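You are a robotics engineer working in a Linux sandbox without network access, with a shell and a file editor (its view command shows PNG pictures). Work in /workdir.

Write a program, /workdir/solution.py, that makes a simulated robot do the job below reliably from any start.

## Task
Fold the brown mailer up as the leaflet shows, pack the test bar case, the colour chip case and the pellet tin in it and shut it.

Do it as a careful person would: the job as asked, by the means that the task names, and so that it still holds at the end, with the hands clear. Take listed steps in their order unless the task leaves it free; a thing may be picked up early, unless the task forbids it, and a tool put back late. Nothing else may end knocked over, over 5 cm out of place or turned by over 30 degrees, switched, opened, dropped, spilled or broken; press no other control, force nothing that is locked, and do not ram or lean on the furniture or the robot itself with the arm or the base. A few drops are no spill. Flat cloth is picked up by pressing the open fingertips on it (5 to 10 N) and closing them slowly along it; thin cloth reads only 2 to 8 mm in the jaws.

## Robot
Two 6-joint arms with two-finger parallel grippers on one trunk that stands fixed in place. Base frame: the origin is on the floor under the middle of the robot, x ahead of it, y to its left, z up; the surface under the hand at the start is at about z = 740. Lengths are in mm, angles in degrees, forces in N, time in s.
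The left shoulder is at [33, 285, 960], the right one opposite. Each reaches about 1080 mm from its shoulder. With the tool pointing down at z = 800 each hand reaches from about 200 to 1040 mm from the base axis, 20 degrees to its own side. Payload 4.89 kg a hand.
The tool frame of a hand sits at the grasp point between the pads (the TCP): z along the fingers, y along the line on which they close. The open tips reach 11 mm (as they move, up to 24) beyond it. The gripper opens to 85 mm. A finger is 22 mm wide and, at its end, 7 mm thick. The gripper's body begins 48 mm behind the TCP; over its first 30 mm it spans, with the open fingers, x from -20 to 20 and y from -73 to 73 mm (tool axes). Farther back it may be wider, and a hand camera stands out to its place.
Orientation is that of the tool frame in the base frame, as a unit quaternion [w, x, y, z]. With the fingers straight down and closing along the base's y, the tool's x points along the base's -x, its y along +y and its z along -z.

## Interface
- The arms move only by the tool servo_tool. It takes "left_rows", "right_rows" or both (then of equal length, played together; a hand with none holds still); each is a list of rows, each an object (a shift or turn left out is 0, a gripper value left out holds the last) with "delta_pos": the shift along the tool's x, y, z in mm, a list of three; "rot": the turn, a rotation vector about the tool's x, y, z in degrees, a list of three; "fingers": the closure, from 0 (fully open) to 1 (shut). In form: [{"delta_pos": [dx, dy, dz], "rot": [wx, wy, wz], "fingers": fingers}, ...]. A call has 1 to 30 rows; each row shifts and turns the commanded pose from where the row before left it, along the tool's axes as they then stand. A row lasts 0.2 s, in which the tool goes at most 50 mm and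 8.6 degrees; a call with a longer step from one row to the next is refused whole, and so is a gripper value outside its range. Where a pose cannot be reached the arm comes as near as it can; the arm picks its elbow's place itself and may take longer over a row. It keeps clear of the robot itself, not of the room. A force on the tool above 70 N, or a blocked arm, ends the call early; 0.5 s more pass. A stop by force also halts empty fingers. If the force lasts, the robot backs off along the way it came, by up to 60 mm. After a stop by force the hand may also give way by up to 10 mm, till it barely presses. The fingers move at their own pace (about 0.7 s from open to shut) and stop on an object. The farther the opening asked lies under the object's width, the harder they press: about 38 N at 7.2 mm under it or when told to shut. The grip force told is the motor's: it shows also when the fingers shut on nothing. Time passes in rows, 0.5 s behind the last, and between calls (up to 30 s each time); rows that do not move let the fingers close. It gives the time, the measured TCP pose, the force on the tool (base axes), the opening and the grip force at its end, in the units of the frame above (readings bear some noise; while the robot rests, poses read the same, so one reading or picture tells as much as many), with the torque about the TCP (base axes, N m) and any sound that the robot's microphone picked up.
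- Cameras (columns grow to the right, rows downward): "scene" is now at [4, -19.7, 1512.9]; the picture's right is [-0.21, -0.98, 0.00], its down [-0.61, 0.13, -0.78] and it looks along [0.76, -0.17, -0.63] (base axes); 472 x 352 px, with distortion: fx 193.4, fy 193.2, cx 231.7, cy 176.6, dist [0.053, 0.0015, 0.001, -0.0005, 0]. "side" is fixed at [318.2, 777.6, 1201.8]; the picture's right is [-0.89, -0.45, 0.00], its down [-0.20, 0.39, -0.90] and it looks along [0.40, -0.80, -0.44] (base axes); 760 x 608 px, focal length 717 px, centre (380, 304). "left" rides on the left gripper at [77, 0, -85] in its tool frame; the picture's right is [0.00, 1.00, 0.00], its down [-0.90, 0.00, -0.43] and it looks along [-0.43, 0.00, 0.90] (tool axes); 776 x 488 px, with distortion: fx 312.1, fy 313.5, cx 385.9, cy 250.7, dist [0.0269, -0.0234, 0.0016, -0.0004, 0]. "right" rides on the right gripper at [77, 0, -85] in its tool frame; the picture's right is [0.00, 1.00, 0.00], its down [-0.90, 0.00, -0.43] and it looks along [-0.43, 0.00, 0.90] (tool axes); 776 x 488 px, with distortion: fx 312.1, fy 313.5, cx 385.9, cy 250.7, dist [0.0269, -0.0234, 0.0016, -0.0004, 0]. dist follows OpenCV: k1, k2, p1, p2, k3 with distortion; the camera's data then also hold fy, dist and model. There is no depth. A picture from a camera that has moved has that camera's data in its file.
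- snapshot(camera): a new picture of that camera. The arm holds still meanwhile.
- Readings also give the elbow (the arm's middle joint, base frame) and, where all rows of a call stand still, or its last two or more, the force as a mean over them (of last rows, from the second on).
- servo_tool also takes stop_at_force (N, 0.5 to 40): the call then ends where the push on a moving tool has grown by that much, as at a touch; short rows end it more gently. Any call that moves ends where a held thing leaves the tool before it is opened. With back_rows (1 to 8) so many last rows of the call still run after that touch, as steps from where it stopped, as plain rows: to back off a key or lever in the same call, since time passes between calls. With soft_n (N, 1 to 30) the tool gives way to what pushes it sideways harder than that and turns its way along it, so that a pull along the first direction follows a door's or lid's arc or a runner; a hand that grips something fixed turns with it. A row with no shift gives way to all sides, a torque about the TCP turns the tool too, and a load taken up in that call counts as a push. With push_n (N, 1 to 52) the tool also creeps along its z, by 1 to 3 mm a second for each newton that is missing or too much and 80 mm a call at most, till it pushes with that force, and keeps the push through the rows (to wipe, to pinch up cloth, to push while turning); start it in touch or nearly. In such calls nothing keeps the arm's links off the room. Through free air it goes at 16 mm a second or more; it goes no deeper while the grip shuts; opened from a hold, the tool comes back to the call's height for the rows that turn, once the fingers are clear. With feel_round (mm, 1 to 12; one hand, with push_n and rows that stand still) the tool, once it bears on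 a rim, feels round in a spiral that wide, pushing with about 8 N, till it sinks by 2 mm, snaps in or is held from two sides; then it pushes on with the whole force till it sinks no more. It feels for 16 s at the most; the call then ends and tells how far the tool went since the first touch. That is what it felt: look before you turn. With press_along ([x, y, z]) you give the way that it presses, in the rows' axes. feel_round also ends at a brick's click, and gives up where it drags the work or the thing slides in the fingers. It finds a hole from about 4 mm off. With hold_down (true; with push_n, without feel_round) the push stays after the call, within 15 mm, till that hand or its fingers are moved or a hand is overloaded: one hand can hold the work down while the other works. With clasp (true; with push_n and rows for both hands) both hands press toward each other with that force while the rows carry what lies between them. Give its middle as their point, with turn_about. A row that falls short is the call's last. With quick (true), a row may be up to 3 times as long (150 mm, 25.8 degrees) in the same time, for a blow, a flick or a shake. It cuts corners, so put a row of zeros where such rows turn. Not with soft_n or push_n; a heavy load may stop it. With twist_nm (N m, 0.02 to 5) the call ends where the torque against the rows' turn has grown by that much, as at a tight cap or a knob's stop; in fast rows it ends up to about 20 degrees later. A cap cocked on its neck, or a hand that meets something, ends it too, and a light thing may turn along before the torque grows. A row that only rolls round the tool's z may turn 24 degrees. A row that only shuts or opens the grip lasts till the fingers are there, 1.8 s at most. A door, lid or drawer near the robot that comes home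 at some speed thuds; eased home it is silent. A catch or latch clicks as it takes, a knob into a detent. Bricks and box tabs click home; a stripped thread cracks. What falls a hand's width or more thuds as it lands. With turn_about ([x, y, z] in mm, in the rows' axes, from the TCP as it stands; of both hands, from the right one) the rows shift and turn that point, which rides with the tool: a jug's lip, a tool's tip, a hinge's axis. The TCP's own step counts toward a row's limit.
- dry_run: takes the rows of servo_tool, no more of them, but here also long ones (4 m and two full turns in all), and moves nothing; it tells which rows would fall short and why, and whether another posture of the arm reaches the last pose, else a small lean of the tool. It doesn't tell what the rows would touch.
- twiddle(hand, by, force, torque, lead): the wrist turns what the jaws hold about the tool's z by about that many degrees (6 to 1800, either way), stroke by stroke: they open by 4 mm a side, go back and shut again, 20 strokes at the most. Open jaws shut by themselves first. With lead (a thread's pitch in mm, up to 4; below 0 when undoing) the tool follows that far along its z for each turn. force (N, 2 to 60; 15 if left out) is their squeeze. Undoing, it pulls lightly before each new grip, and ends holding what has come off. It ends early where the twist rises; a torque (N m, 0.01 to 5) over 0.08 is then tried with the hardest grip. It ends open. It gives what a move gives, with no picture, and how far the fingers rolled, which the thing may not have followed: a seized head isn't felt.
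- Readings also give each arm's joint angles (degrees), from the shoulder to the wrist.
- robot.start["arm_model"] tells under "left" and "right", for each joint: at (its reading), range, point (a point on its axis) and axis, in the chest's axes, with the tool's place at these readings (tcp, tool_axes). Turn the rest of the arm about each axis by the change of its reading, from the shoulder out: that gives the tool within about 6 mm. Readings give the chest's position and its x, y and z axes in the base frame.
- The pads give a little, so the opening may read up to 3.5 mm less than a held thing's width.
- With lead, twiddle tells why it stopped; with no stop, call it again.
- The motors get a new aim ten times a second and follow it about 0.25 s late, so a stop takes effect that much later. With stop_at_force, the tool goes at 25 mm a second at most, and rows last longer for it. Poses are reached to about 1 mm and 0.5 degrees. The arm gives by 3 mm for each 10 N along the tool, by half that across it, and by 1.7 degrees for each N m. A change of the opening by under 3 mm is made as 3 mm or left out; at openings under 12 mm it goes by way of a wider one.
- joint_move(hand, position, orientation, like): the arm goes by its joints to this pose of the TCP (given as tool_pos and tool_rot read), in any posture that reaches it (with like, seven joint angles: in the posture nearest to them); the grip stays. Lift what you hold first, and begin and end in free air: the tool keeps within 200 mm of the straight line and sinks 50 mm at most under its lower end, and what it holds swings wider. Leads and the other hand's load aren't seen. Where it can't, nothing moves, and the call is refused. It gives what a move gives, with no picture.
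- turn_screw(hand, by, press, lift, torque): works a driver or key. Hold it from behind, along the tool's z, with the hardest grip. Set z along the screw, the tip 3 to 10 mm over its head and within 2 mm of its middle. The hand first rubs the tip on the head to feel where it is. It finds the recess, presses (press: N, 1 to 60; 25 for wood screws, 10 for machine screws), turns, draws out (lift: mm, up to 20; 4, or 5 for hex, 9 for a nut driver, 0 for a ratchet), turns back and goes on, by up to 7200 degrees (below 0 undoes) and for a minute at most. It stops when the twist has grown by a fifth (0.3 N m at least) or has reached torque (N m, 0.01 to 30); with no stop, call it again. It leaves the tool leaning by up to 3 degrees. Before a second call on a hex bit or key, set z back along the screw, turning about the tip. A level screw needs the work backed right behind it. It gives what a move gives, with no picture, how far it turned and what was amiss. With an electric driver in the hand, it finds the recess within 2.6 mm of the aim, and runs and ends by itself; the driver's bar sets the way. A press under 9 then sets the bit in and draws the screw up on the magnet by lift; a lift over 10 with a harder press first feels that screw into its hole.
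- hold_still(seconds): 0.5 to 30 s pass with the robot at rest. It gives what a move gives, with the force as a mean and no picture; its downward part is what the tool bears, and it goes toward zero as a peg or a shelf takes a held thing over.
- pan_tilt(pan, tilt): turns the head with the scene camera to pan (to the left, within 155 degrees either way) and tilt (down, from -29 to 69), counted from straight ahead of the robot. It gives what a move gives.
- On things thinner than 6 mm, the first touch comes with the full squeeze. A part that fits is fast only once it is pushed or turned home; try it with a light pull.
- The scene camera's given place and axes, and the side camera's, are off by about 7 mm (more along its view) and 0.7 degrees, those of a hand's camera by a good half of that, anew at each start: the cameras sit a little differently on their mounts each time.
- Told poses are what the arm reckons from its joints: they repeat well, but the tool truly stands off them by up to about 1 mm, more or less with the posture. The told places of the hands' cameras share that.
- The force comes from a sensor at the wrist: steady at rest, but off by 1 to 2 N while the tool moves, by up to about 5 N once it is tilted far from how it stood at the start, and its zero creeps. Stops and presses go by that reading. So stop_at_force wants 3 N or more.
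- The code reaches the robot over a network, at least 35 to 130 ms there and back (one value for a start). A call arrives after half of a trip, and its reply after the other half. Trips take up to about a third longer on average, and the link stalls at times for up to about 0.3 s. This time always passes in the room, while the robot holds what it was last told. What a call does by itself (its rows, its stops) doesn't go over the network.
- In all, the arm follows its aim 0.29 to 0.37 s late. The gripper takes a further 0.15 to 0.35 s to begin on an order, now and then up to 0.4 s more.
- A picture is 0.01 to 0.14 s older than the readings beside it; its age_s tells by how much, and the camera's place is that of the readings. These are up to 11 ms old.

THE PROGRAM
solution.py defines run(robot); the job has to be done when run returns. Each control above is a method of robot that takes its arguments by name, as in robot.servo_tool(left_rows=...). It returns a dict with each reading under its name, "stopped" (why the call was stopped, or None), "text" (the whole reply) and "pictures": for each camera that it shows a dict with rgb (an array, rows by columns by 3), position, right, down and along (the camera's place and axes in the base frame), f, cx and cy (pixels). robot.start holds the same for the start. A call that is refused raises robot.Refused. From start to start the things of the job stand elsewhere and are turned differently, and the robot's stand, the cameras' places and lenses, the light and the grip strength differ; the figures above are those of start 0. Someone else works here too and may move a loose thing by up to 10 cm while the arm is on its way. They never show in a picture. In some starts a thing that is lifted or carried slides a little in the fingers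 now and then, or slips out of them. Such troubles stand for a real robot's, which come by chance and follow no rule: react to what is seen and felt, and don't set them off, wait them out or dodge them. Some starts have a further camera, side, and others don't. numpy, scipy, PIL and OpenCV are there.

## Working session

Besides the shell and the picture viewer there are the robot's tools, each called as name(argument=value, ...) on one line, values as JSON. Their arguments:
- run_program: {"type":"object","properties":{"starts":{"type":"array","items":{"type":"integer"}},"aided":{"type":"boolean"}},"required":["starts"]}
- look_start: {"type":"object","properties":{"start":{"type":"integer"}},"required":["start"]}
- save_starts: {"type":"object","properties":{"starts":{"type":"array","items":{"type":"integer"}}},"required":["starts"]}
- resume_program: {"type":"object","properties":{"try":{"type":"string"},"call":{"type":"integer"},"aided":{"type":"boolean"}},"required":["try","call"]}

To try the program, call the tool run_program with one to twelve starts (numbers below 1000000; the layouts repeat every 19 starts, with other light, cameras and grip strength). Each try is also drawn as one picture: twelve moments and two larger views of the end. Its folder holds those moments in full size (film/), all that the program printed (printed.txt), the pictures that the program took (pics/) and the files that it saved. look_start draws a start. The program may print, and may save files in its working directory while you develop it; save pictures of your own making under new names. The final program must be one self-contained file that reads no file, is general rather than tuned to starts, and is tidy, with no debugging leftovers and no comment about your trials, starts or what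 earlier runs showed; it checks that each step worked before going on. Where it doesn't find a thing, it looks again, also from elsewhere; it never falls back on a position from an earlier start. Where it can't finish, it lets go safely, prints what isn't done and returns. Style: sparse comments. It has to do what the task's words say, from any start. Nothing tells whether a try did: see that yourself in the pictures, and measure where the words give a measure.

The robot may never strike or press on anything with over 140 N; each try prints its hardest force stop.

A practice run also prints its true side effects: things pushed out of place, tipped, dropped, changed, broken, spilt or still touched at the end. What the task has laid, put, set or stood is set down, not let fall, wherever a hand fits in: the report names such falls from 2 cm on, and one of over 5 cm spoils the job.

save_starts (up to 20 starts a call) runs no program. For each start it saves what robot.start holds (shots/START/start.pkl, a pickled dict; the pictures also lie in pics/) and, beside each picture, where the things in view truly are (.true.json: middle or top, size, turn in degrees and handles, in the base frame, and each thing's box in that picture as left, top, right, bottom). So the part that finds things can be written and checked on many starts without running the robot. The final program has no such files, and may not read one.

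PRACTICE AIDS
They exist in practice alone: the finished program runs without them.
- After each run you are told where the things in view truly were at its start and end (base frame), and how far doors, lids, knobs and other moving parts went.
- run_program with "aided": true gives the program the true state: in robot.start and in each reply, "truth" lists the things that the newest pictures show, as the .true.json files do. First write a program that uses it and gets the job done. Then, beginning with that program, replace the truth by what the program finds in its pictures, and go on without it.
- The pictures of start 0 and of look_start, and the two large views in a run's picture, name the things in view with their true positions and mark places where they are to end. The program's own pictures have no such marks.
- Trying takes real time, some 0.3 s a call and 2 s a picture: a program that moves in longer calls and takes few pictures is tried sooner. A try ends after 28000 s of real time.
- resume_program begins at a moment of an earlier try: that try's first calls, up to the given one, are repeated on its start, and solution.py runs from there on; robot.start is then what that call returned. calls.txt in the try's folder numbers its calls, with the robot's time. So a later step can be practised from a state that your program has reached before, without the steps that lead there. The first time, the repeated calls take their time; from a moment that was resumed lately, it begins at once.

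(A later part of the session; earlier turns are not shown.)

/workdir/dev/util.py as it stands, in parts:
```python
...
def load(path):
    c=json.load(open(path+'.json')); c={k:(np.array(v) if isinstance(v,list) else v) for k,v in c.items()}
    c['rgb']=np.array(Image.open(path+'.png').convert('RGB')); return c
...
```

```bash
cd /workdir && ls && cat B && cat dev/core.py && cat dev/dbg.py
```

```text
B
L
LL
dev
pics
runs
shots
solution.py
start0
tmp
#!/bin/bash
cd /workdir/dev; cat core.py $(for f in "$@"; do echo $f.py; done) > ../solution.py; python3 -c "import ast;ast.parse(open('../solution.py').read())"
import numpy as np
import cv2
from scipy.spatial.transform import Rotation

X, Y, Z = np.eye(3)
HANDS = ('left', 'right')
CARD = 2.6
OPEN = 85.0


def vec(*v):
    return np.array(v, float)


def unit(v):
    v = np.asarray(v, float)
    return v / np.linalg.norm(v)


def rot(axis, deg):
    return Rotation.from_rotvec(unit(axis) * np.radians(deg)).as_matrix()


def cs(deg):
    return np.cos(np.radians(deg)), np.sin(np.radians(deg))


def wrap(deg, period=360):
    return (deg + period / 2) % period - period / 2


def upright(camera=-Y):
    """Tool pointing down, with its camera toward the given side."""
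    x = unit(camera)
    return np.c_[x, np.cross(-Z, x), -Z]


def lean(toward, deg, camera=-Y):
    return rot(np.cross(Z, toward), deg) @ upright(camera)


def reach(gap):
    """How far the fingertips stand beyond the TCP at an opening."""
    return np.sqrt(57.5 ** 2 - (gap / 2 - 5.7) ** 2) - 32.9


def tip(p, R, gap=0.0):
    """Way point with the middle between the fingertips at p."""
    return np.asarray(p, float) - R[:, 2] * reach(gap), R, gap


def pad(p, R, side, gap=OPEN):
    """Way point with the inner tip edge of the finger on the given side at p."""
    return tip(p - R[:, 1] * np.sign(R[:, 1] @ side) * gap / 2, R, gap)


class Trouble(Exception):
    pass


class Arms:
    """Moves both hands through way points given in a frame that lies on the table."""

    def __init__(self, robot):
        self.robot, self.last, self.aim = robot, robot.start, {}
        self.origin, self.axes = np.zeros(3), np.eye(3)
        self.sync(*HANDS)

    def set_frame(self, origin, yaw):
        self.origin, self.axes = vec(*origin), rot(Z, yaw)

    def measured(self, hand):
        w, x, y, z = self.last[hand + '_tool_rot']
        return vec(*self.last[hand + '_tool_pos']), Rotation.from_quat([x, y, z, w]).as_matrix()

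    def sync(self, *hands):
        for hand in hands:
            self.aim[hand] = self.measured(hand)

    def local(self, pose):
        return self.axes.T @ (pose[0] - self.origin), self.axes.T @ pose[1]

    def at(self, hand):
        return self.local(self.aim[hand])

    def force(self, hand):
        return self.axes.T @ vec(*self.last.get(hand + '_mean force', self.last[hand + '_ft_force']))

    def gap(self, hand):
        return self.last[hand + '_opening']

    def plan(self, ways, step, turn):
        rows, poses = {h: [] for h in ways}, {h: [] for h in ways}
        now = {h: self.aim[h] for h in ways}
        for i in range(max(map(len, ways.values()))):
            legs = {}
            for hand, way in ways.items():
                p, R, gap = way[min(i, len(way) - 1)]
                spin = Rotation.from_matrix(now[hand][1].T @ self.axes @ R).as_rotvec(degrees=True)
                legs[hand] = self.origin + self.axes @ p - now[hand][0], spin, gap
            n = max(max(np.linalg.norm(d) / step, np.linalg.norm(s) / turn) for d, s, _ in legs.values())
            n = max(1, int(np.ceil(n - 1e-6)))
            for hand, (shift, spin, gap) in legs.items():
                p, R = now[hand]
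                for _ in range(n):
                    row = {'delta_pos': (R.T @ shift / n).tolist(), 'rot': (spin / n).tolist()}
                    if gap is not None:
                        row['fingers'] = float(np.clip(1 - gap / OPEN, 0, 1))
                    p, R = p + shift / n, R @ Rotation.from_rotvec(spin / n, degrees=True).as_matrix()
                    rows[hand].append(row)
                    poses[hand].append((p, R))
                now[hand] = p, R
        return rows, poses

    def move(self, ways, step=40.0, turn=8.0, rest=0, **options):
        """Plays lists of (position, axes, opening) per hand together. False if the call was stopped."""
        rows, poses = self.plan(ways, step, turn)
        for hand in ways:
            rows[hand] += [{}] * rest
            poses[hand] += poses[hand][-1:] * rest
        for i in range(0, len(rows[hand]), 30):
            self.last = self.robot.servo_tool(**{h + '_rows': rows[h][i:i + 30] for h in ways}, **options)
            if self.last['stopped']:
                self.sync(*ways)
                return False
            for h in ways:
                self.aim[h] = poses[h][i:i + 30][-1]
        return True

    def shift(self, hands, by, gap=None, **options):
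        return self.move({h: [(self.at(h)[0] + by, self.at(h)[1], gap)] for h in hands}, **options)

    def feel(self, hand, by, force=3, step=1.0):
        """Moves until the hand touches something; tells whether it did."""
        return not self.shift([hand], by, step=step, stop_at_force=force)

    def press(self, hand, force, drag=(0, 0, 0)):
        """Bears down and keeps doing so; drag leans the fingertip against a push to come."""
        R = self.aim[hand][1]
        rows = [{}] * 6 + [{'delta_pos': (R.T @ self.axes @ vec(*drag) / 2).tolist()}] * 2 + [{}] * 2
        self.last = self.robot.servo_tool(**{hand + '_rows': rows}, push_n=force, hold_down=True,
                                          press_along=(R.T @ -Z).tolist())
        self.sync(hand)

import time, pickle
np.set_printoptions(precision=1, suppress=True, linewidth=220)
_log=open('log.txt','w'); _print=print
def print(*a): _print(*a,file=_log,flush=True)
class Spy:
    def __init__(s,r): s.r=r; s.start=r.start; s.Refused=r.Refused; s.n=0; s.last=r.start
    def __getattr__(s,k):
        def f(**kw):
            o=getattr(s.r,k)(**kw); s.n+=1; s.last=o
            if o.get('stopped') and 'as much as was asked' not in o['stopped']: print('  !! STOP',s.n,o['stopped'])
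            keys=[x+':' for x in o]
            ex=[l for l in o['text'].split('\n') if l and not any(l.startswith(x) for x in keys) and k!='snapshot']
            if ex: print('  NOTE',s.n,ex)
            return o
        return f
def show(a,tag='',L=None):
    r=a.last; o=f"{tag:9s} #{a.robot.n} t={r['time']:.0f}"
    for h in HANDS:
        p,R=a.local(a.measured(h)); e=a.at(h)[0]-p
        o+=f" | {h[0]} tip={p+R[:,2]*reach(a.gap(h))} F={a.force(h)} o={a.gap(h)}"+(f" ERR{e}" if np.linalg.norm(e)>5 else '')
    print(o,'STOPPED' if r['stopped'] else '')
def things(a): return {t['name'].replace('brown mailer ',''):t for t in a.robot.last.get('truth',[])}
def truth(a,cam=None,tag=''):
    if cam: a.robot.snapshot(camera=cam)
    th=things(a); m=th.get('brown mailer',{})
    ab=lambda n:''.join(w[0] for w in n.split()).upper() if ' ' in n else n
    print('   T',tag,m.get('centre'),m.get('yaw'),m.get('tilt'),' '.join(f"{ab(n)}={t['now']:.1f}" for n,t in sorted(th.items()) if 'now' in t))
    return th
def truebox(a):
    th=things(a)
    loc={'front wall':(0,-56.5),'back wall':(0,56.5),'right outer wall':(98.3,0),'left outer wall':(-98.3,0)}
    m=th['brown mailer']; c=vec(*m['centre'][:2]); yaw=m['yaw']; ys=[]
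    for n,q in loc.items():
        if n in th and 'pivot' in th[n]:
            d=vec(*th[n]['pivot'][:2])-c; ys.append(wrap(np.degrees(np.arctan2(d[1],d[0])-np.arctan2(q[1],q[0]))-yaw))
    a.set_frame([c[0],c[1],740],yaw+(np.clip(np.mean(ys),-.5,.5) if ys else 0)); print('   frame',a.origin,yaw)
```

```bash
cd /workdir && cat dev/fold.py && cat dev/e9.py && cat dev/e10.py
```

```text
def hand_of(side):
    return 'right' if side > 0 else 'left'


def span(a, b, step):
    return np.linspace(a, b, int(np.ceil(abs(b - a) / step)) + 1)


def chain(hinge, lengths, angles):
    """End of a row of panels, as (distance out, height), and its slope."""
    slopes = np.cumsum(angles)
    return vec(hinge, CARD / 2) + sum(n * vec(*cs(s)) for n, s in zip(lengths, slopes)), slopes[-1]


class Folder:
    def __init__(self, arms):
        self.arms = arms

    def home(self, side):
        return tip((side * 280, -50, 200), upright(), None or 40)

    def hold(self, side, u, v, R, force=45, drag=(0, 0, 0), via=()):
        arms, hand = self.arms, hand_of(side)
        arms.move({hand: [*via, tip((u, v, 16), R)]})
        if not arms.feel(hand, -20 * Z, 4, 2):
            raise Trouble('the card was not felt under the holding hand')
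        arms.press(hand, force, drag)

    def let_go(self, side, height=90):
        hand = hand_of(side)
        self.arms.shift([hand], height * Z, step=20, rest=2)
        show(self.arms, 'let go')
        self.arms.sync(hand)

    def floor_at(self, hand, p, R, out):
        """Lowers one fingertip onto the table at p; gives its height there."""
        arms = self.arms
        arms.move({hand: [pad(p + 50 * Z, R, out), pad(p + 6 * Z, R, out)]})
        if not arms.feel(hand, -12 * Z):
            raise Trouble('the table was not felt')
        return (arms.at(hand)[0] - pad(p, R, out)[0])[2] - 0.4

    def preload(self, hand, at, out, force):
        """Pushes on a card's edge until the force is reached; gives the depth that it took."""
        arms = self.arms
        arms.move({hand: [at(-6)]}, step=2, rest=2)
        zero, depth = arms.force(hand), 1.0
        for _ in range(6):
            arms.move({hand: [at(depth)]}, step=2, rest=2)
            missing = force - (arms.force(hand) - zero) @ out
            if missing < 0.15 * force:
                return depth
            depth += min(missing / 3, 3.5)
        raise Trouble('the edge of the card was not felt')

    def back_chain(self, angle, bend=11):
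        bend *= min(1, angle / 15)
        return chain(56.5, (63.1, 109.4, 21), (angle, bend, bend * 0.15))

    def peg(self, angle, u=64):
        (v, z), slope = self.back_chain(angle, 8)
        c, s = cs(slope)
        behind = 1.3 + 11 * s
        return pad(vec(u, v + behind * s, z - behind * c - 12 * np.clip((130 - slope) / 40, 0, 1)), lean(X, 55), X)

    def start_back(self):
        arms = self.arms
        R = lean(unit((-0.5, -1, 0)), 35)
        self.hold(-1, -40, -5, R, 50, via=[tip((-40, -5, 80), R)])
        R = lean(X, 6)
        z0 = self.floor_at('right', vec(90, 250, 0), R, X)

        def at(depth, angle=0):
            (v, z), slope = self.back_chain(angle)
            return pad(vec(82 - depth, v, z - CARD / 2 + z0), rot(X, slope / 2) @ R, X)
        d = self.preload('right', at, X, 4.5)
        show(arms, 'edge')
        arms.move({'right': [at(d + a / 14, a) for a in span(1, 31, 2)]}, step=10, rest=4)
        truth(arms)
        arms.move({'right': [at(d + 1, a) for a in span(28, 16, 3)] + [at(-2, 14), at(-14, 14)]}, step=10)
        truth(arms)
        R = lean(X, 55)
        arms.move({'right': [pad(vec(*p), R, X) for p in ((100, 246, 40), (90, 246, 12), (64, 246, 12))]}, step=15)
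        show(arms, 'under')
        arms.move({'right': [self.peg(a) for a in span(10, 105, 5)]}, step=20, rest=5)
        show(arms, 'top'); truth(arms)
        arms.move({'right': [self.peg(a) for a in span(100, 45, 5)] + [self.peg(42, 110), self.peg(42, 170)]})
        self.let_go(-1)
        truth(arms)

    def front_wall(self):
        arms = self.arms
        R = lean(-X, 33, -X)
        self.hold(-1, 15, 34, R, 50, -3 * Y, via=[tip((0, 0, 90), R), tip((15, 34, 60), R)])
        R = lean(-Y, 6, X)
        arms.move({'right': [pad(vec(200, -128, 150), R, -Y)]})
        z0 = self.floor_at('right', vec(25, -128, 0), R, -Y)

        def at(depth, angle=0, u=25, R=R, behind=0):
            c, s = cs(angle)
            r = 63 - depth
            return pad(vec(u, -56.5 - r * c - behind * s, z0 + r * s - behind * c), R, -Y)
        d = self.preload('right', at, -Y, 15)
        show(arms, 'edge')
        arms.move({'right': [at(d, a) for a in span(2, 36, 2)]}, rest=4)
        truth(arms)
        arms.move({'right': [at(d * a / 36, a) for a in span(33, 18, 3)] + [at(-3, 16), at(-12, 16)]})
        truth(arms)
        R = lean(-Y, 35, X)
        arms.move({'right': [at(-12, 5, 50, R), at(9, 7, 50, R)]}, step=10)
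        arms.move({'right': [at(11, a, 50, R, 2) for a in span(10, 152, 6)]})
        arms.last = arms.robot.hold_still(seconds=8)
        show(arms, 'top'); truth(arms)
        arms.move({'right': [at(11, a, 50, R, 2) for a in span(146, 70, 8)] + [at(-20, 70, 50, R, 2)]})
        arms.move({'right': [self.home(1)]})
        self.let_go(-1)
        truth(arms)

    def finish_back(self):
        arms = self.arms
        R = lean(-X, 25)
        self.hold(-1, -205, 0, R, via=[tip((-205, 0, 110), R)])
        arms.move({'right': [self.peg(35, 170), self.peg(35, 110), self.peg(35)]})
        arms.move({'right': [self.peg(a) for a in span(40, 136, 6)]}, step=20)
        arms.last = arms.robot.hold_still(seconds=8)
        show(arms, 'top'); truth(arms)
        arms.move({'right': [self.peg(a) for a in span(130, 65, 6)] + [self.peg(65, 170)]})
        arms.move({'right': [self.home(1)]})
        self.let_go(-1, 120)
        arms.move({'left': [self.home(-1)]})
        truth(arms)

    def hold_inside(self, side):
        R = lean(side * X, 8, side * X)
        self.hold(side, side * 45, -5, R, 40, via=[tip((side * 200, -30, 140), R), tip((side * 60, -10, 120), R)])

    def leave_inside(self, side):
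        self.let_go(side, 125)
        self.arms.move({hand_of(side): [self.home(side)]})

    def ear(self, side, end):
        arms, hand, R = self.arms, hand_of(side), lean(side * X, 50)

        def at(angle, out=0, up=0):
            c, s = cs(angle)
            off = 1.3 + 4.5 * abs(s) + 10 * abs(c)
            return tip((side * (95 + 37 * c + off * s + out), end * (58 - 37 * s + off * c), 15 + up), R)
        arms.move({hand: [at(-35, 60, 60), at(-35, 40), at(-35)]})
        arms.move({hand: [at(a) for a in span(-25, 147, 10)]})
        arms.last = arms.robot.hold_still(seconds=6)
        show(arms, 'ear'); truth(arms)
        arms.move({hand: [at(a) for a in span(135, 85, 12)] + [at(85, 40, 20), at(85, 110, 70)]})
        truth(arms)

    def side_up(self, side):
        arms, hand, out = self.arms, hand_of(side), side * X
        R = lean(out, 4)
        z0 = self.floor_at(hand, vec(side * 238, 0, 0), R, out)

        def edge(angle, back=0, behind=0):
            bend = 8 * min(1, angle / 15)
            (r, z), slope = chain(98.3, (63, 6.9, 61.8 - back), (angle, bend, bend))
            c, s = cs(slope)
            return vec(side * (r + behind * s), 0, z - behind * c)

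        def at(depth, angle=0):
            return pad(edge(angle, depth) + (z0 - CARD / 2) * Z, R, out)
        d = self.preload(hand, at, out, 6)
        show(arms, 'edge'); print(z0, d)
        def turned(depth, rise, tilt, roll):
            p = vec(side * (230 - depth), 0, z0 + rise)
            return pad(p, rot(np.cross(Z, out), tilt) @ rot(out, roll) @ upright(), out)
        for w in ([(d, 3, 4, 0), (d + .3, 7, 4, 8), (d + .6, 10, 4, 16), (d + 1, 12, 4, 24)],
                  [(d + 2, 16, 12, 24), (d + 3.5, 20, 20, 24), (d + 5, 24, 28, 24)],
                  [(d + 8, 26, 36, 24), (d + 12, 28, 44, 24), (d + 18, 28, 48, 24)],
                  [(d + 21, 30, 48, 12), (d + 24, 34, 45, 0)]):
            arms.move({hand: [turned(*x) for x in w]}, step=4, turn=5, rest=2)
            show(arms, 'lift'); truth(arms)
        if things(arms)['right outer wall']['now'] < 3: raise Trouble('slip')
        R = lean(out, 45)
        arms.move({hand: [pad(edge(a, 14, 2), R, out) for a in span(14, 88, 7)]}, step=20, rest=8)
        show(arms, 'up'); truth(arms)
        arms.move({hand: [pad(edge(a, 14, 2), R, out) for a in span(80, 25, 8)] + [pad(edge(22, -30), R, out)]})
        truth(arms)

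    def roll_over(self, side):
        arms, hand, out = self.arms, hand_of(side), side * X

        def at(p, tilt, gap):
            return pad(vec(side * p[0], 0, p[1]), lean(out, tilt), -out, gap)

        def rising(angle, tilt, extra=0):
            p, slope = chain(98.3, (63, 6.9, 44 + extra), (angle, 8, 8))
            c, s = cs(slope)
            return at(p + 9 * vec(s, -c), tilt, 60)

        def rolling(slope):
            top = np.clip(slope - 8, 0, 92)
            p, _ = chain(98.3, (63, 6.9, 44), (90, top, slope - top))
            c, s = cs(slope)
            p = p + (1.3 + 7 * np.clip((65 - slope) / 50, 0, 1)) * vec(c, s)
            tilt = min(25, (180 - slope) * 0.45)
            return at(p, tilt, min(60, (101 - p[0]) / cs(tilt)[0]))
        arms.move({hand: [rising(22, 40, 70), rising(22, 40, 35), rising(22, 40)]})
        arms.move({hand: [rising(a, 40 - 15 * (a - 22) / 66) for a in span(30, 88, 7)]}, step=15, rest=2)
        show(arms, 'up'); truth(arms)
        for lo, hi in ((20, 60), (65, 90), (95, 120), (125, 150), (153, 165), (168, 180)):
            arms.move({hand: [rolling(s) for s in span(lo, hi, 5)]}, step=5, rest=2)
            show(arms, f'roll{hi}'); truth(arms)
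            if hi in (90, 150): truth(arms, 'side')
        p, R, _ = rolling(180)
        arms.move({hand: [(p, R, 4)]}, rest=4)
        show(arms, 'squeeze'); truth(arms, 'side')
        arms.move({hand: [(p, R, 40)]}, rest=3)
        arms.shift([hand], 110 * Z)
        truth(arms, 'side')

def relook(a,cam='side'):
    a.robot.snapshot(camera=cam); truth(a); truebox(a)
def run(robot):
    a=Arms(Spy(robot)); truebox(a); f=Folder(a)
    f.start_back(); relook(a,'scene')
    f.front_wall(); relook(a,'scene')
    f.finish_back(); relook(a); print('CALL',a.robot.n)
    for s in (1,-1):
        f.hold_inside(-s); f.ear(s,-1); f.ear(s,1); a.move({hand_of(s):[f.home(s)]}); f.leave_inside(-s); relook(a); print('CALL',a.robot.n)

def relook(a,cam='side'):
    a.robot.snapshot(camera=cam); truth(a); truebox(a)
def run(robot):
    a=Arms(Spy(robot)); truebox(a); f=Folder(a)
    f.hold_inside(-1); f.side_up(1); print('CALL',a.robot.n); f.roll_over(1); a.move({'right':[f.home(1)]}); f.leave_inside(-1); relook(a,'right')
```

```bash
cd /workdir && ls runs/023_start3 runs/023_start3/pics && cat runs/023_start3/log.txt | tail -50; cat dev/m.py; cat dev/model.py
```

```text
runs/023_start3:
calls.txt
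film
film.png
log.txt
pics
printed.txt
solution.py

runs/023_start3/pics:
089_side.json
089_side.png
113_side.json
113_side.png
116_side.json
116_side.png
121_side.json
121_side.png
124_side.json
124_side.png
129_right.json
129_right.png
   frame [558. -22. 740.] -89.0
edge      #9 t=206 | l tip=[-45.9  -3.6   3.4] F=[-4.3 -7.4 39.6] o=0.0 | r tip=[187.   -0.3   3.8] F=[6.  0.7 2.1] o=85.3 
0.38127393401139675 3.2917119914987367
lift      #10 t=209 | l tip=[-45.9  -3.4   3.2] F=[-4.9 -7.  39.6] o=0.0 | r tip=[186.4  -0.3  16.2] F=[8.8 0.4 1.2] o=85.7 
   T  [558.0, -22.0, 741.0] -89.0 0 BW=74.2 FW=81.9 LBE=-1.3 LFE=-8.4 LOW=0.5 LWT=-0.5 RBE=84.9 RFE=85.0 RIW=3.8 ROW=-0.0 RWT=3.7
lift      #11 t=212 | l tip=[-46.   -3.3   3.2] F=[-5.  -6.6 39.5] o=0.0 | r tip=[188.6  -0.5  45.9] F=[10.1 -0.7  4.6] o=85.7 
   T  [558.0, -22.0, 741.0] -89.0 0 BW=74.1 FW=81.9 LBE=-1.3 LFE=-8.4 LOW=0.5 LWT=-0.5 RBE=84.9 RFE=85.0 RIW=10.3 ROW=-0.0 RWT=9.4
lift      #12 t=214 | l tip=[-48.2  -2.4   3.1] F=[-11.1  -4.4  39.4] o=0.0 | r tip=[191.   -0.7  64.3] F=[26.3 -1.7 15. ] o=85.7 ERR[-10.2   0.7  -4.5] 
   T  [559.0, -19.0, 741.0] -89.0 0 BW=74.0 FW=81.9 LBE=-1.3 LFE=-8.4 LOW=0.4 LWT=-0.5 RBE=84.8 RFE=85.0 RIW=18.3 ROW=-0.1 RWT=10.0
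lift      #13 t=216 | l tip=[-48.6  -2.1   3.1] F=[-11.3  -4.2  39.5] o=0.0 | r tip=[172.7  -0.6  64.5] F=[-1.8 -1.4  2.3] o=85.3 
   T  [559.0, -19.0, 741.0] -89.0 0 BW=74.0 FW=81.9 LBE=-1.3 LFE=-8.4 LOW=0.4 LWT=-0.5 RBE=84.8 RFE=85.0 RIW=16.9 ROW=10.1 RWT=6.1
up        #14 t=221 | l tip=[-48.2  -2.    3.1] F=[-10.6  -3.7  39.3] o=0.0 | r tip=[ 61.1  -0.6 149.1] F=[-1.8 -0.9  3.5] o=85.3 
   T  [559.0, -19.0, 741.0] -89.0 0 BW=74.0 FW=81.7 LBE=-1.3 LFE=-8.4 LOW=0.4 LWT=-0.5 lid=1.0 RIW=19.7 RLW=-0.0 ROW=80.3 RWT=8.3
   T  [559.0, -19.0, 741.0] -89.0 0 BW=74.0 FW=81.7 LBE=-1.3 LFE=-8.4 LOW=0.4 LWT=-0.5 lid=1.0 RIW=10.7 RLW=-0.0 ROW=40.0 RWT=1.4
CALL 15
up        #17 t=229 | l tip=[-47.8  -1.8   3.1] F=[-9.3 -2.9 39. ] o=0.0 | r tip=[125.   -0.1 104.4] F=[-0.5 -0.7  2.1] o=60.1 
   T  [559.0, -19.0, 741.0] -89.0 0 BW=73.9 FW=81.6 LBE=-1.2 LFE=-8.4 LOW=0.4 RBE=87.5 RFE=88.3 RIW=15.1 RLW=-0.0 ROW=84.2 RWT=5.0
roll60    #18 t=234 | l tip=[-47.7  -1.7   3.3] F=[-8.7 -2.6 38.9] o=0.0 | r tip=[78.8  0.1 83.7] F=[-0.5 -0.3  4.7] o=50.0 
   T  [560.0, -20.0, 741.0] -89.0 0 BW=73.9 FW=81.5 LBE=-1.2 LFE=-8.4 LOW=0.4 RBE=94.8 RFE=99.6 RIW=30.0 RLW=-0.0 ROW=91.6 RWT=27.1
roll90    #19 t=237 | l tip=[-47.6  -1.6   3.3] F=[-8.5 -2.5 38.9] o=0.0 | r tip=[74.5 -0.4 55.6] F=[-1.7  0.7  3.8] o=58.8 
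   T  [560.0, -20.0, 741.0] -89.0 0 BW=74.0 FW=81.4 LBE=-1.2 LFE=-8.4 LOW=0.4 RBE=96.8 RFE=90.2 RIW=33.7 RLW=-0.0 ROW=90.2 RWT=57.6
   T  [560.0, -20.0, 741.0] -89.0 0 BW=74.0 FW=81.4 LBE=-1.2 LFE=-8.4 LOW=0.4 RBE=96.8 RFE=90.2 RIW=33.7 RLW=-0.0 ROW=90.2 RWT=57.7
roll120   #21 t=239 | l tip=[-47.5  -1.6   3.3] F=[-8.2 -2.2 38.7] o=0.0 | r tip=[76.7  0.2 33.5] F=[-1.3 -1.4  5.3] o=53.5 
   T  [560.0, -20.0, 741.0] -89.0 0 BW=74.0 FW=81.5 LBE=-1.2 LFE=-8.4 LOW=0.3 RBE=95.8 RFE=90.9 RIW=69.3 RLW=-0.0 ROW=90.5 RWT=53.2
  !! STOP 22 stopped in row 8 (right hand): the held thing left the tool; the commanded pose is now the measured one
roll150   #22 t=242 | l tip=[-47.3  -1.6   3.3] F=[-7.7 -1.7 38.3] o=0.0 | r tip=[81.9  0.2 29.3] F=[-5.5 -1.1 13.6] o=34.9 STOPPED
   T  [560.0, -20.0, 741.0] -89.0 0 BW=74.3 FW=81.5 LBE=-1.2 LFE=-8.4 LOW=0.3 RBE=89.1 RFE=89.3 RIW=101.9 RLW=-0.0 ROW=88.9 RWT=41.8
   T  [560.0, -20.0, 741.0] -89.0 0 BW=74.3 FW=81.5 LBE=-1.2 LFE=-8.4 LOW=0.3 RBE=89.1 RFE=89.3 RIW=102.0 RLW=-0.0 ROW=88.9 RWT=41.7
roll165   #24 t=244 | l tip=[-46.8  -1.5   3.2] F=[-5.7 -1.3 38. ] o=0.0 | r tip=[86.   0.7 25.6] F=[-14.3  -0.3  12.8] o=27.3 ERR[ 3.5 -0.6 -4.7] 
   T  [560.0, -21.0, 741.0] -89.0 0 BW=74.9 FW=81.5 LBE=-1.2 LFE=-8.4 LOW=0.3 RBE=89.3 RFE=89.4 RIW=113.0 RLW=-0.0 ROW=89.6 RWT=42.1
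roll180   #25 t=247 | l tip=[-45.5  -1.4   3.3] F=[-3.1 -1.  38.9] o=0.0 | r tip=[91.8  0.6 23.1] F=[-12.6   0.9   8.6] o=18.1 
   T  [560.0, -22.0, 741.0] -89.0 0 BW=76.0 FW=81.5 LBE=-1.2 LFE=-8.4 LOW=0.3 RBE=89.5 RFE=89.5 RIW=117.7 RLW=-0.0 ROW=89.9 RWT=50.3
squeeze   #26 t=249 | l tip=[-45.4  -1.4   3.3] F=[-3.5 -1.1 40. ] o=0.0 | r tip=[95.   0.5 21.4] F=[-7.8  1.   6.9] o=10.7 
   T  [560.0, -22.0, 741.0] -89.0 0 BW=77.4 FW=81.5 LBE=-1.2 LFE=-8.4 LOW=0.3 RBE=90.0 RFE=89.9 RIW=123.3 RLW=-0.0 ROW=90.5 RWT=53.8
   T  [560.0, -22.0, 741.0] -89.0 0 BW=77.8 FW=81.5 LBE=-1.2 LFE=-8.3 LOW=0.3 LWT=-0.5 RBE=84.9 RFE=85.0 RIW=70.7 RLW=-0.0 RWT=29.2
let go    #32 t=258 | l tip=[-45.9  -4.4 110.8] F=[-0.2  1.2 -0.5] o=0.0 ERR[-0.1  0.4 17.6] | r tip=[279.4 -48.9 200.4] F=[ 0.3 -0.3 -0.2] o=39.9 
   T  [560.0, -22.0, 741.0] -89.0 0 LFE=-8.3 LIW=0.4 LLW=-0.0 LOW=0.3 LWT=-0.5 RBE=84.9 RFE=85.0 RIW=70.7 RLW=-0.0 ROW=50.9 RWT=29.2
   frame [560. -22. 740.] -89.0
import sys; sys.path.insert(0,'/workdir/dev')
from model import *
np.set_printoptions(precision=1,suppress=True,linewidth=200)
def unit(v): v=np.asarray(v,float); return v/np.linalg.norm(v)
def A(*v): return np.array(v,float)
def frame(z,x):
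    z=unit(z); x=np.asarray(x,float); x=unit(x-z*(x@z)); return np.c_[x,np.cross(z,x),z]
def rot(axis,deg): return Rot.from_rotvec(unit(axis)*np.radians(deg)).as_matrix()
X,Y,Z=np.eye(3)
def lean(o,t,cam=-Y): return rot(np.cross(Z,o),t)@frame(-Z,cam)
B=rot(Z,-90)
def kin(h,p,R,x,y=0):
    q,e=ARMS[h].ik(A(x,y,740)+B@p,B@R); return f"q={q.round()} e={e:.0f} m={ARMS[h].margin(q).min():.0f}"
import numpy as np, pickle, cv2
from scipy.spatial.transform import Rotation as Rot
from scipy.spatial import cKDTree
from PIL import Image
AM=pickle.load(open('/workdir/shots/0/start.pkl','rb'))['arm_model']
J=[0,1,3,4,5,6]
def rv(a): return Rot.from_rotvec(a).as_matrix()
class Arm:
    def __init__(s,h):
        m=AM[h]; s.at=np.array(m['at'])[J]; s.rng=np.array(m['range'])[J]
        s.pt=np.array(m['point'])[J]+[0,0,960]; s.ax=np.array(m['axis'])[J]; s.ax/=np.linalg.norm(s.ax,axis=1)[:,None]
        s.tcp=np.array(m['tcp'])+[0,0,960]; s.R0=Rot.from_matrix(np.array(m['tool_axes']).T).as_matrix()
    def fk(s,q):
        R=np.eye(3);t=np.zeros(3);P=[];Ax=[]
        for i in range(6):
            p=R@s.pt[i]+t; a=R@s.ax[i]; P.append(p);Ax.append(a)
            D=rv(a*np.radians(q[i]-s.at[i])); R=D@R; t=D@(t-p)+p
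        return R@s.tcp+t,R@s.R0,np.array(P),np.array(Ax)
    def ik(s,p,R,q=None,n=60):
        q=np.array(s.at if q is None else q,float)
        for _ in range(n):
            p0,R0,P,Ax=s.fk(q)
            e=np.r_[p-p0,Rot.from_matrix(R@R0.T).as_rotvec()*200]
            if np.linalg.norm(e)<0.05: break
            Jm=np.r_[np.cross(Ax,p0-P).T,Ax.T*200]
            d=np.degrees(np.linalg.solve(Jm.T@Jm+25*np.eye(6),Jm.T@e))
            q+=d*min(1,15/np.abs(d).max())
        return q,np.linalg.norm(e)
    def margin(s,q): return np.minimum(q-s.rng[:,0],s.rng[:,1]-q)
    def capsules(s,q):
        p,R,P,Ax=s.fk(q); z=R[:,2]
        el=P[2]; up=P[1]+Ax[1]*((el-P[1])@Ax[1])
        inn=P[3]+Ax[2]*0
        off=(P[4]-P[3]); n=off/np.linalg.norm(off)
        e2=el+n*(((P[3]-el)@n)+0)
        return [(P[3]-n*55,P[4]-n*10,45),(P[4]-(P[5]-P[4])*0.5,P[5],45),(P[5]-z*55,P[5]+z*100,42),(e2,P[3],42)]
ARMS={h:Arm(h) for h in ('left','right')}
def boxpts(c,hs,R=np.eye(3),d=3.0):
    g=[np.linspace(-h,h,max(2,int(np.ceil(2*h/d))+1)) for h in hs]
    G=np.stack(np.meshgrid(*g,indexing='ij'),-1).reshape(-1,3)
    G=G[(np.abs(np.abs(G)-hs)<1e-6).any(1)]
    return G@R.T+c
def link(a,b,hx,r,d=3.0):
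    a=np.array([0,*a]);b=np.array([0,*b]);v=b-a;L=np.linalg.norm(v);v=v/L
    return boxpts((a+b)/2,np.array([hx,r,L/2+r*0.7]),np.c_[[1,0,0],np.cross(v,[1,0,0]),v],d)
def tiplen(op):
    y=op/2+7.5-13.2; return -77.2+np.sqrt(57.5**2-y*y)+44.4
_G={}
def gripper(op):
    """surface points in the tool frame and a label each: 0 pad, 1 finger, 2 body, 3 camera"""
    op=round(op)
    if op in _G: return _G[op]
    y=op/2; L=tiplen(op); piv=(y+7.5,L-44.4); kn=(y+25.5,L-51)
    a=np.arctan2(piv[0]-13.2,piv[1]+77.2); da=np.arctan2(37,44)-a
    dr=(30.6+31.7*np.cos(-0.119+da),-83.2+31.7*np.sin(-0.119+da))
    F=[(boxpts([0,y+3.3,L-18.75],np.array([11,3.3,18.75]),d=2),0),(boxpts([0,y+9.5,L-23],np.array([7.5,3,16])),1),
       (link(piv,kn,13.5,6),1),(link((y+7,L-38),piv,13.5,6),1),(link((13.2,-77.2),piv,19.5,5.5),1),(link(kn,dr,6,5),1),(link((30.6,-83.2),dr,12,6),1)]
    F+= [(p*[1,-1,1],l) for p,l in F]
    F+=[(boxpts([0,0,-77],np.array([19.5,37,13]),d=4),2),(boxpts([0,0,-100],np.array([30,41,10]),d=5),2)]
    t=np.linspace(0,2*np.pi,48,endpoint=False)
    F+=[(np.concatenate([np.c_[39*np.cos(t),39*np.sin(t),t*0+z] for z in range(-240,-108,6)]),2)]
    Rc=np.array([[0,1,0],[-.9,0,-.43],[-.43,0,.9]]).T
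    F+=[(boxpts(np.array([77,0,-85])-Rc[:,2]*12,np.array([22,22,13]),Rc,4),3),(boxpts([55,0,-118],np.array([20,15,6]),d=5),3)]
    _G[op]=(np.concatenate([p for p,l in F]),np.concatenate([np.full(len(p),l) for p,l in F])); return _G[op]
def mir(P,s): return [(s*x,y) for x,y in P]
PAN={'base':(None,None,None,[(-98.3,-56.5),(98.3,-56.5),(98.3,56.5),(-98.3,56.5)]),
 'F':('base',(0,-56.5),(-1,0),[(-95.5,-56.5),(95.5,-56.5),(95.5,-119.5),(-95.5,-119.5)]),
 'B':('base',(0,56.5),(1,0),[(-95.5,56.5),(95.5,56.5),(95.5,119.5),(-95.5,119.5)]),
 'lid':('B',(0,119.6),(1,0),[(-87,119.6),(87,119.6),(87,229),(-87,229)]),
 'tuck':('lid',(0,229),(1,0),[(-82,229),(82,229),(82,270),(77,281),(66,285),(-66,285),(-77,281),(-82,270)])}
for s,n in ((1,'R'),(-1,'L')):
    ax=(0,-s)
    PAN[n+'FE']=('F',(95*s,0),ax,mir([(95,-60),(143,-60),(148,-65),(148,-102),(124,-116),(95,-117.5)],s))
    PAN[n+'BE']=('B',(95*s,0),ax,mir([(95,60),(143,60),(148,65),(148,102),(124,116),(95,117.5)],s))
    PAN[n+'O']=('base',(98.3*s,0),ax,mir([(98.3,-58.5),(162,-58.5),(162,58.5),(98.3,58.5)],s))
    PAN[n+'T']=(n+'O',(161.3*s,0),ax,mir([(161.3,-54.5),(168.2,-54.5),(168.2,54.5),(161.3,54.5)],s))
    PAN[n+'I']=(n+'T',(168.2*s,0),ax,mir([(168.2,-54.5),(230,-51),(230,51),(168.2,54.5)],s))
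    PAN[n+'W']=('lid',(87*s,0),ax,mir([(87,121),(102,126),(118,137),(132,153),(141,170),(141,205),(87,222)],s))
def panels(ang):
    T={}
    for n,(par,pv,ax,poly) in PAN.items():
        if par is None: T[n]=(np.eye(3),np.zeros(3)); continue
        R,t=T[par]; D=rv(np.array([*ax,0.])*np.radians(ang.get(n,0))); p=np.array([*pv,1.3])
        T[n]=(R@D,R@(p-D@p)+t)
    return T
def polydist(Q,poly):
    P=np.array(poly,float); Pn=np.roll(P,-1,0); d=Pn-P
    w=Q[:,None,:]-P[None]; t=np.clip((w*d).sum(-1)/(d*d).sum(-1),0,1)
    dist=np.linalg.norm(w-t[...,None]*d,axis=-1).min(1)
    cr=d[None,:,0]*w[...,1]-d[None,:,1]*w[...,0]
    return np.where((cr>=0).all(1)|(cr<=0).all(1),0,dist)
def clear(p,R,op,ang,lim=12):
    G,lab=gripper(op); W=G@R.T+p; out={}
    for n,(Rp,t) in panels(ang).items():
        Q=(W-t)@Rp; m=np.abs(Q[:,2]-1.3)<lim+2
        if not m.any(): continue
        d=np.hypot(polydist(Q[m,:2],PAN[n][3]),Q[m,2]-1.3)-1.3
        for l in range(4):
            k=lab[m]==l
            if k.any() and d[k].min()<lim: out[n+':'+'pfbc'[l]]=round(float(d[k].min()),1)
    for l in range(4):
        z=W[lab==l,2].min()
        if z<lim and l>0: out['table:'+'pfbc'[l]]=round(float(z),1)
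    return out
def handgap(a,b):
    Pa=gripper(a[2])[0]@a[1].T+a[0]; Pb=gripper(b[2])[0]@b[1].T+b[0]
    return cKDTree(Pa).query(Pb[::3])[0].min()
def draw(ang,hands,size=420,span=520,cen=(0,30,110)):
    ims=[]
    for right,up in (((1,0,0),(0,0,1)),((0,1,0),(0,0,1)),((1,0,0),(0,1,0))):
        im=np.full((size,size,3),255,np.uint8); M=np.array([right,up],float)*[[1],[-1]]*size/span
        px=lambda P:((P-cen)@M.T+size/2).astype(int)
        for p,R,op in hands:
            G,lab=gripper(op); q=px(G@R.T+p); k=((q>=0)&(q<size)).all(1)
            im[q[k,1],q[k,0]]=np.array([(220,0,0),(0,0,0),(130,130,130),(0,90,220)])[lab[k]]
        for n,(Rp,t) in panels(ang).items():
            P=np.c_[PAN[n][3],np.full(len(PAN[n][3]),1.3)]@Rp.T+t
            cv2.polylines(im,[px(P)],True,(190,120,20),1)
        ims.append(im)
    return np.concatenate(ims,1)
```

View /workdir/start0/pics/000_scene.png

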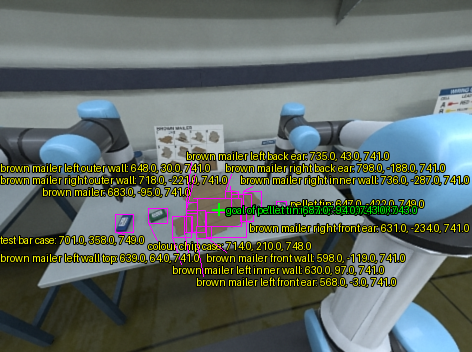

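```bash
cd /workdir && python3 -c "
from PIL import Image
import json,numpy as np
ims=[]
for n in ('089','113','116','121','124'):
    im=Image.open(f'runs/023_start3/pics/{n}_side.png').convert('RGB')
    j=json.load(open(f'runs/023_start3/pics/{n}_side.json'))
    P=np.array([560,-100,780])-np.array(j['position']); d=P@np.array(j['along']); x=j['cx']+j['f']*(P@np.array(j['right']))/d; y=j['cy']+j['f']*(P@np.array(j['down']))/d
    ims.append(im.crop((int(x-90),int(y-70),int(x+90),int(y+80))).resize((540,450),Image.LANCZOS))
ims.append(Image.open('runs/023_start3/pics/129_right.png').convert('RGB').resize((540,340)))
W=Image.new('RGB',(1620,900))
for i,im in enumerate(ims): W.paste(im,(i%3*540,i//3*450))
W.save('tmp/a.png')
"
```

```text
(no output)
```

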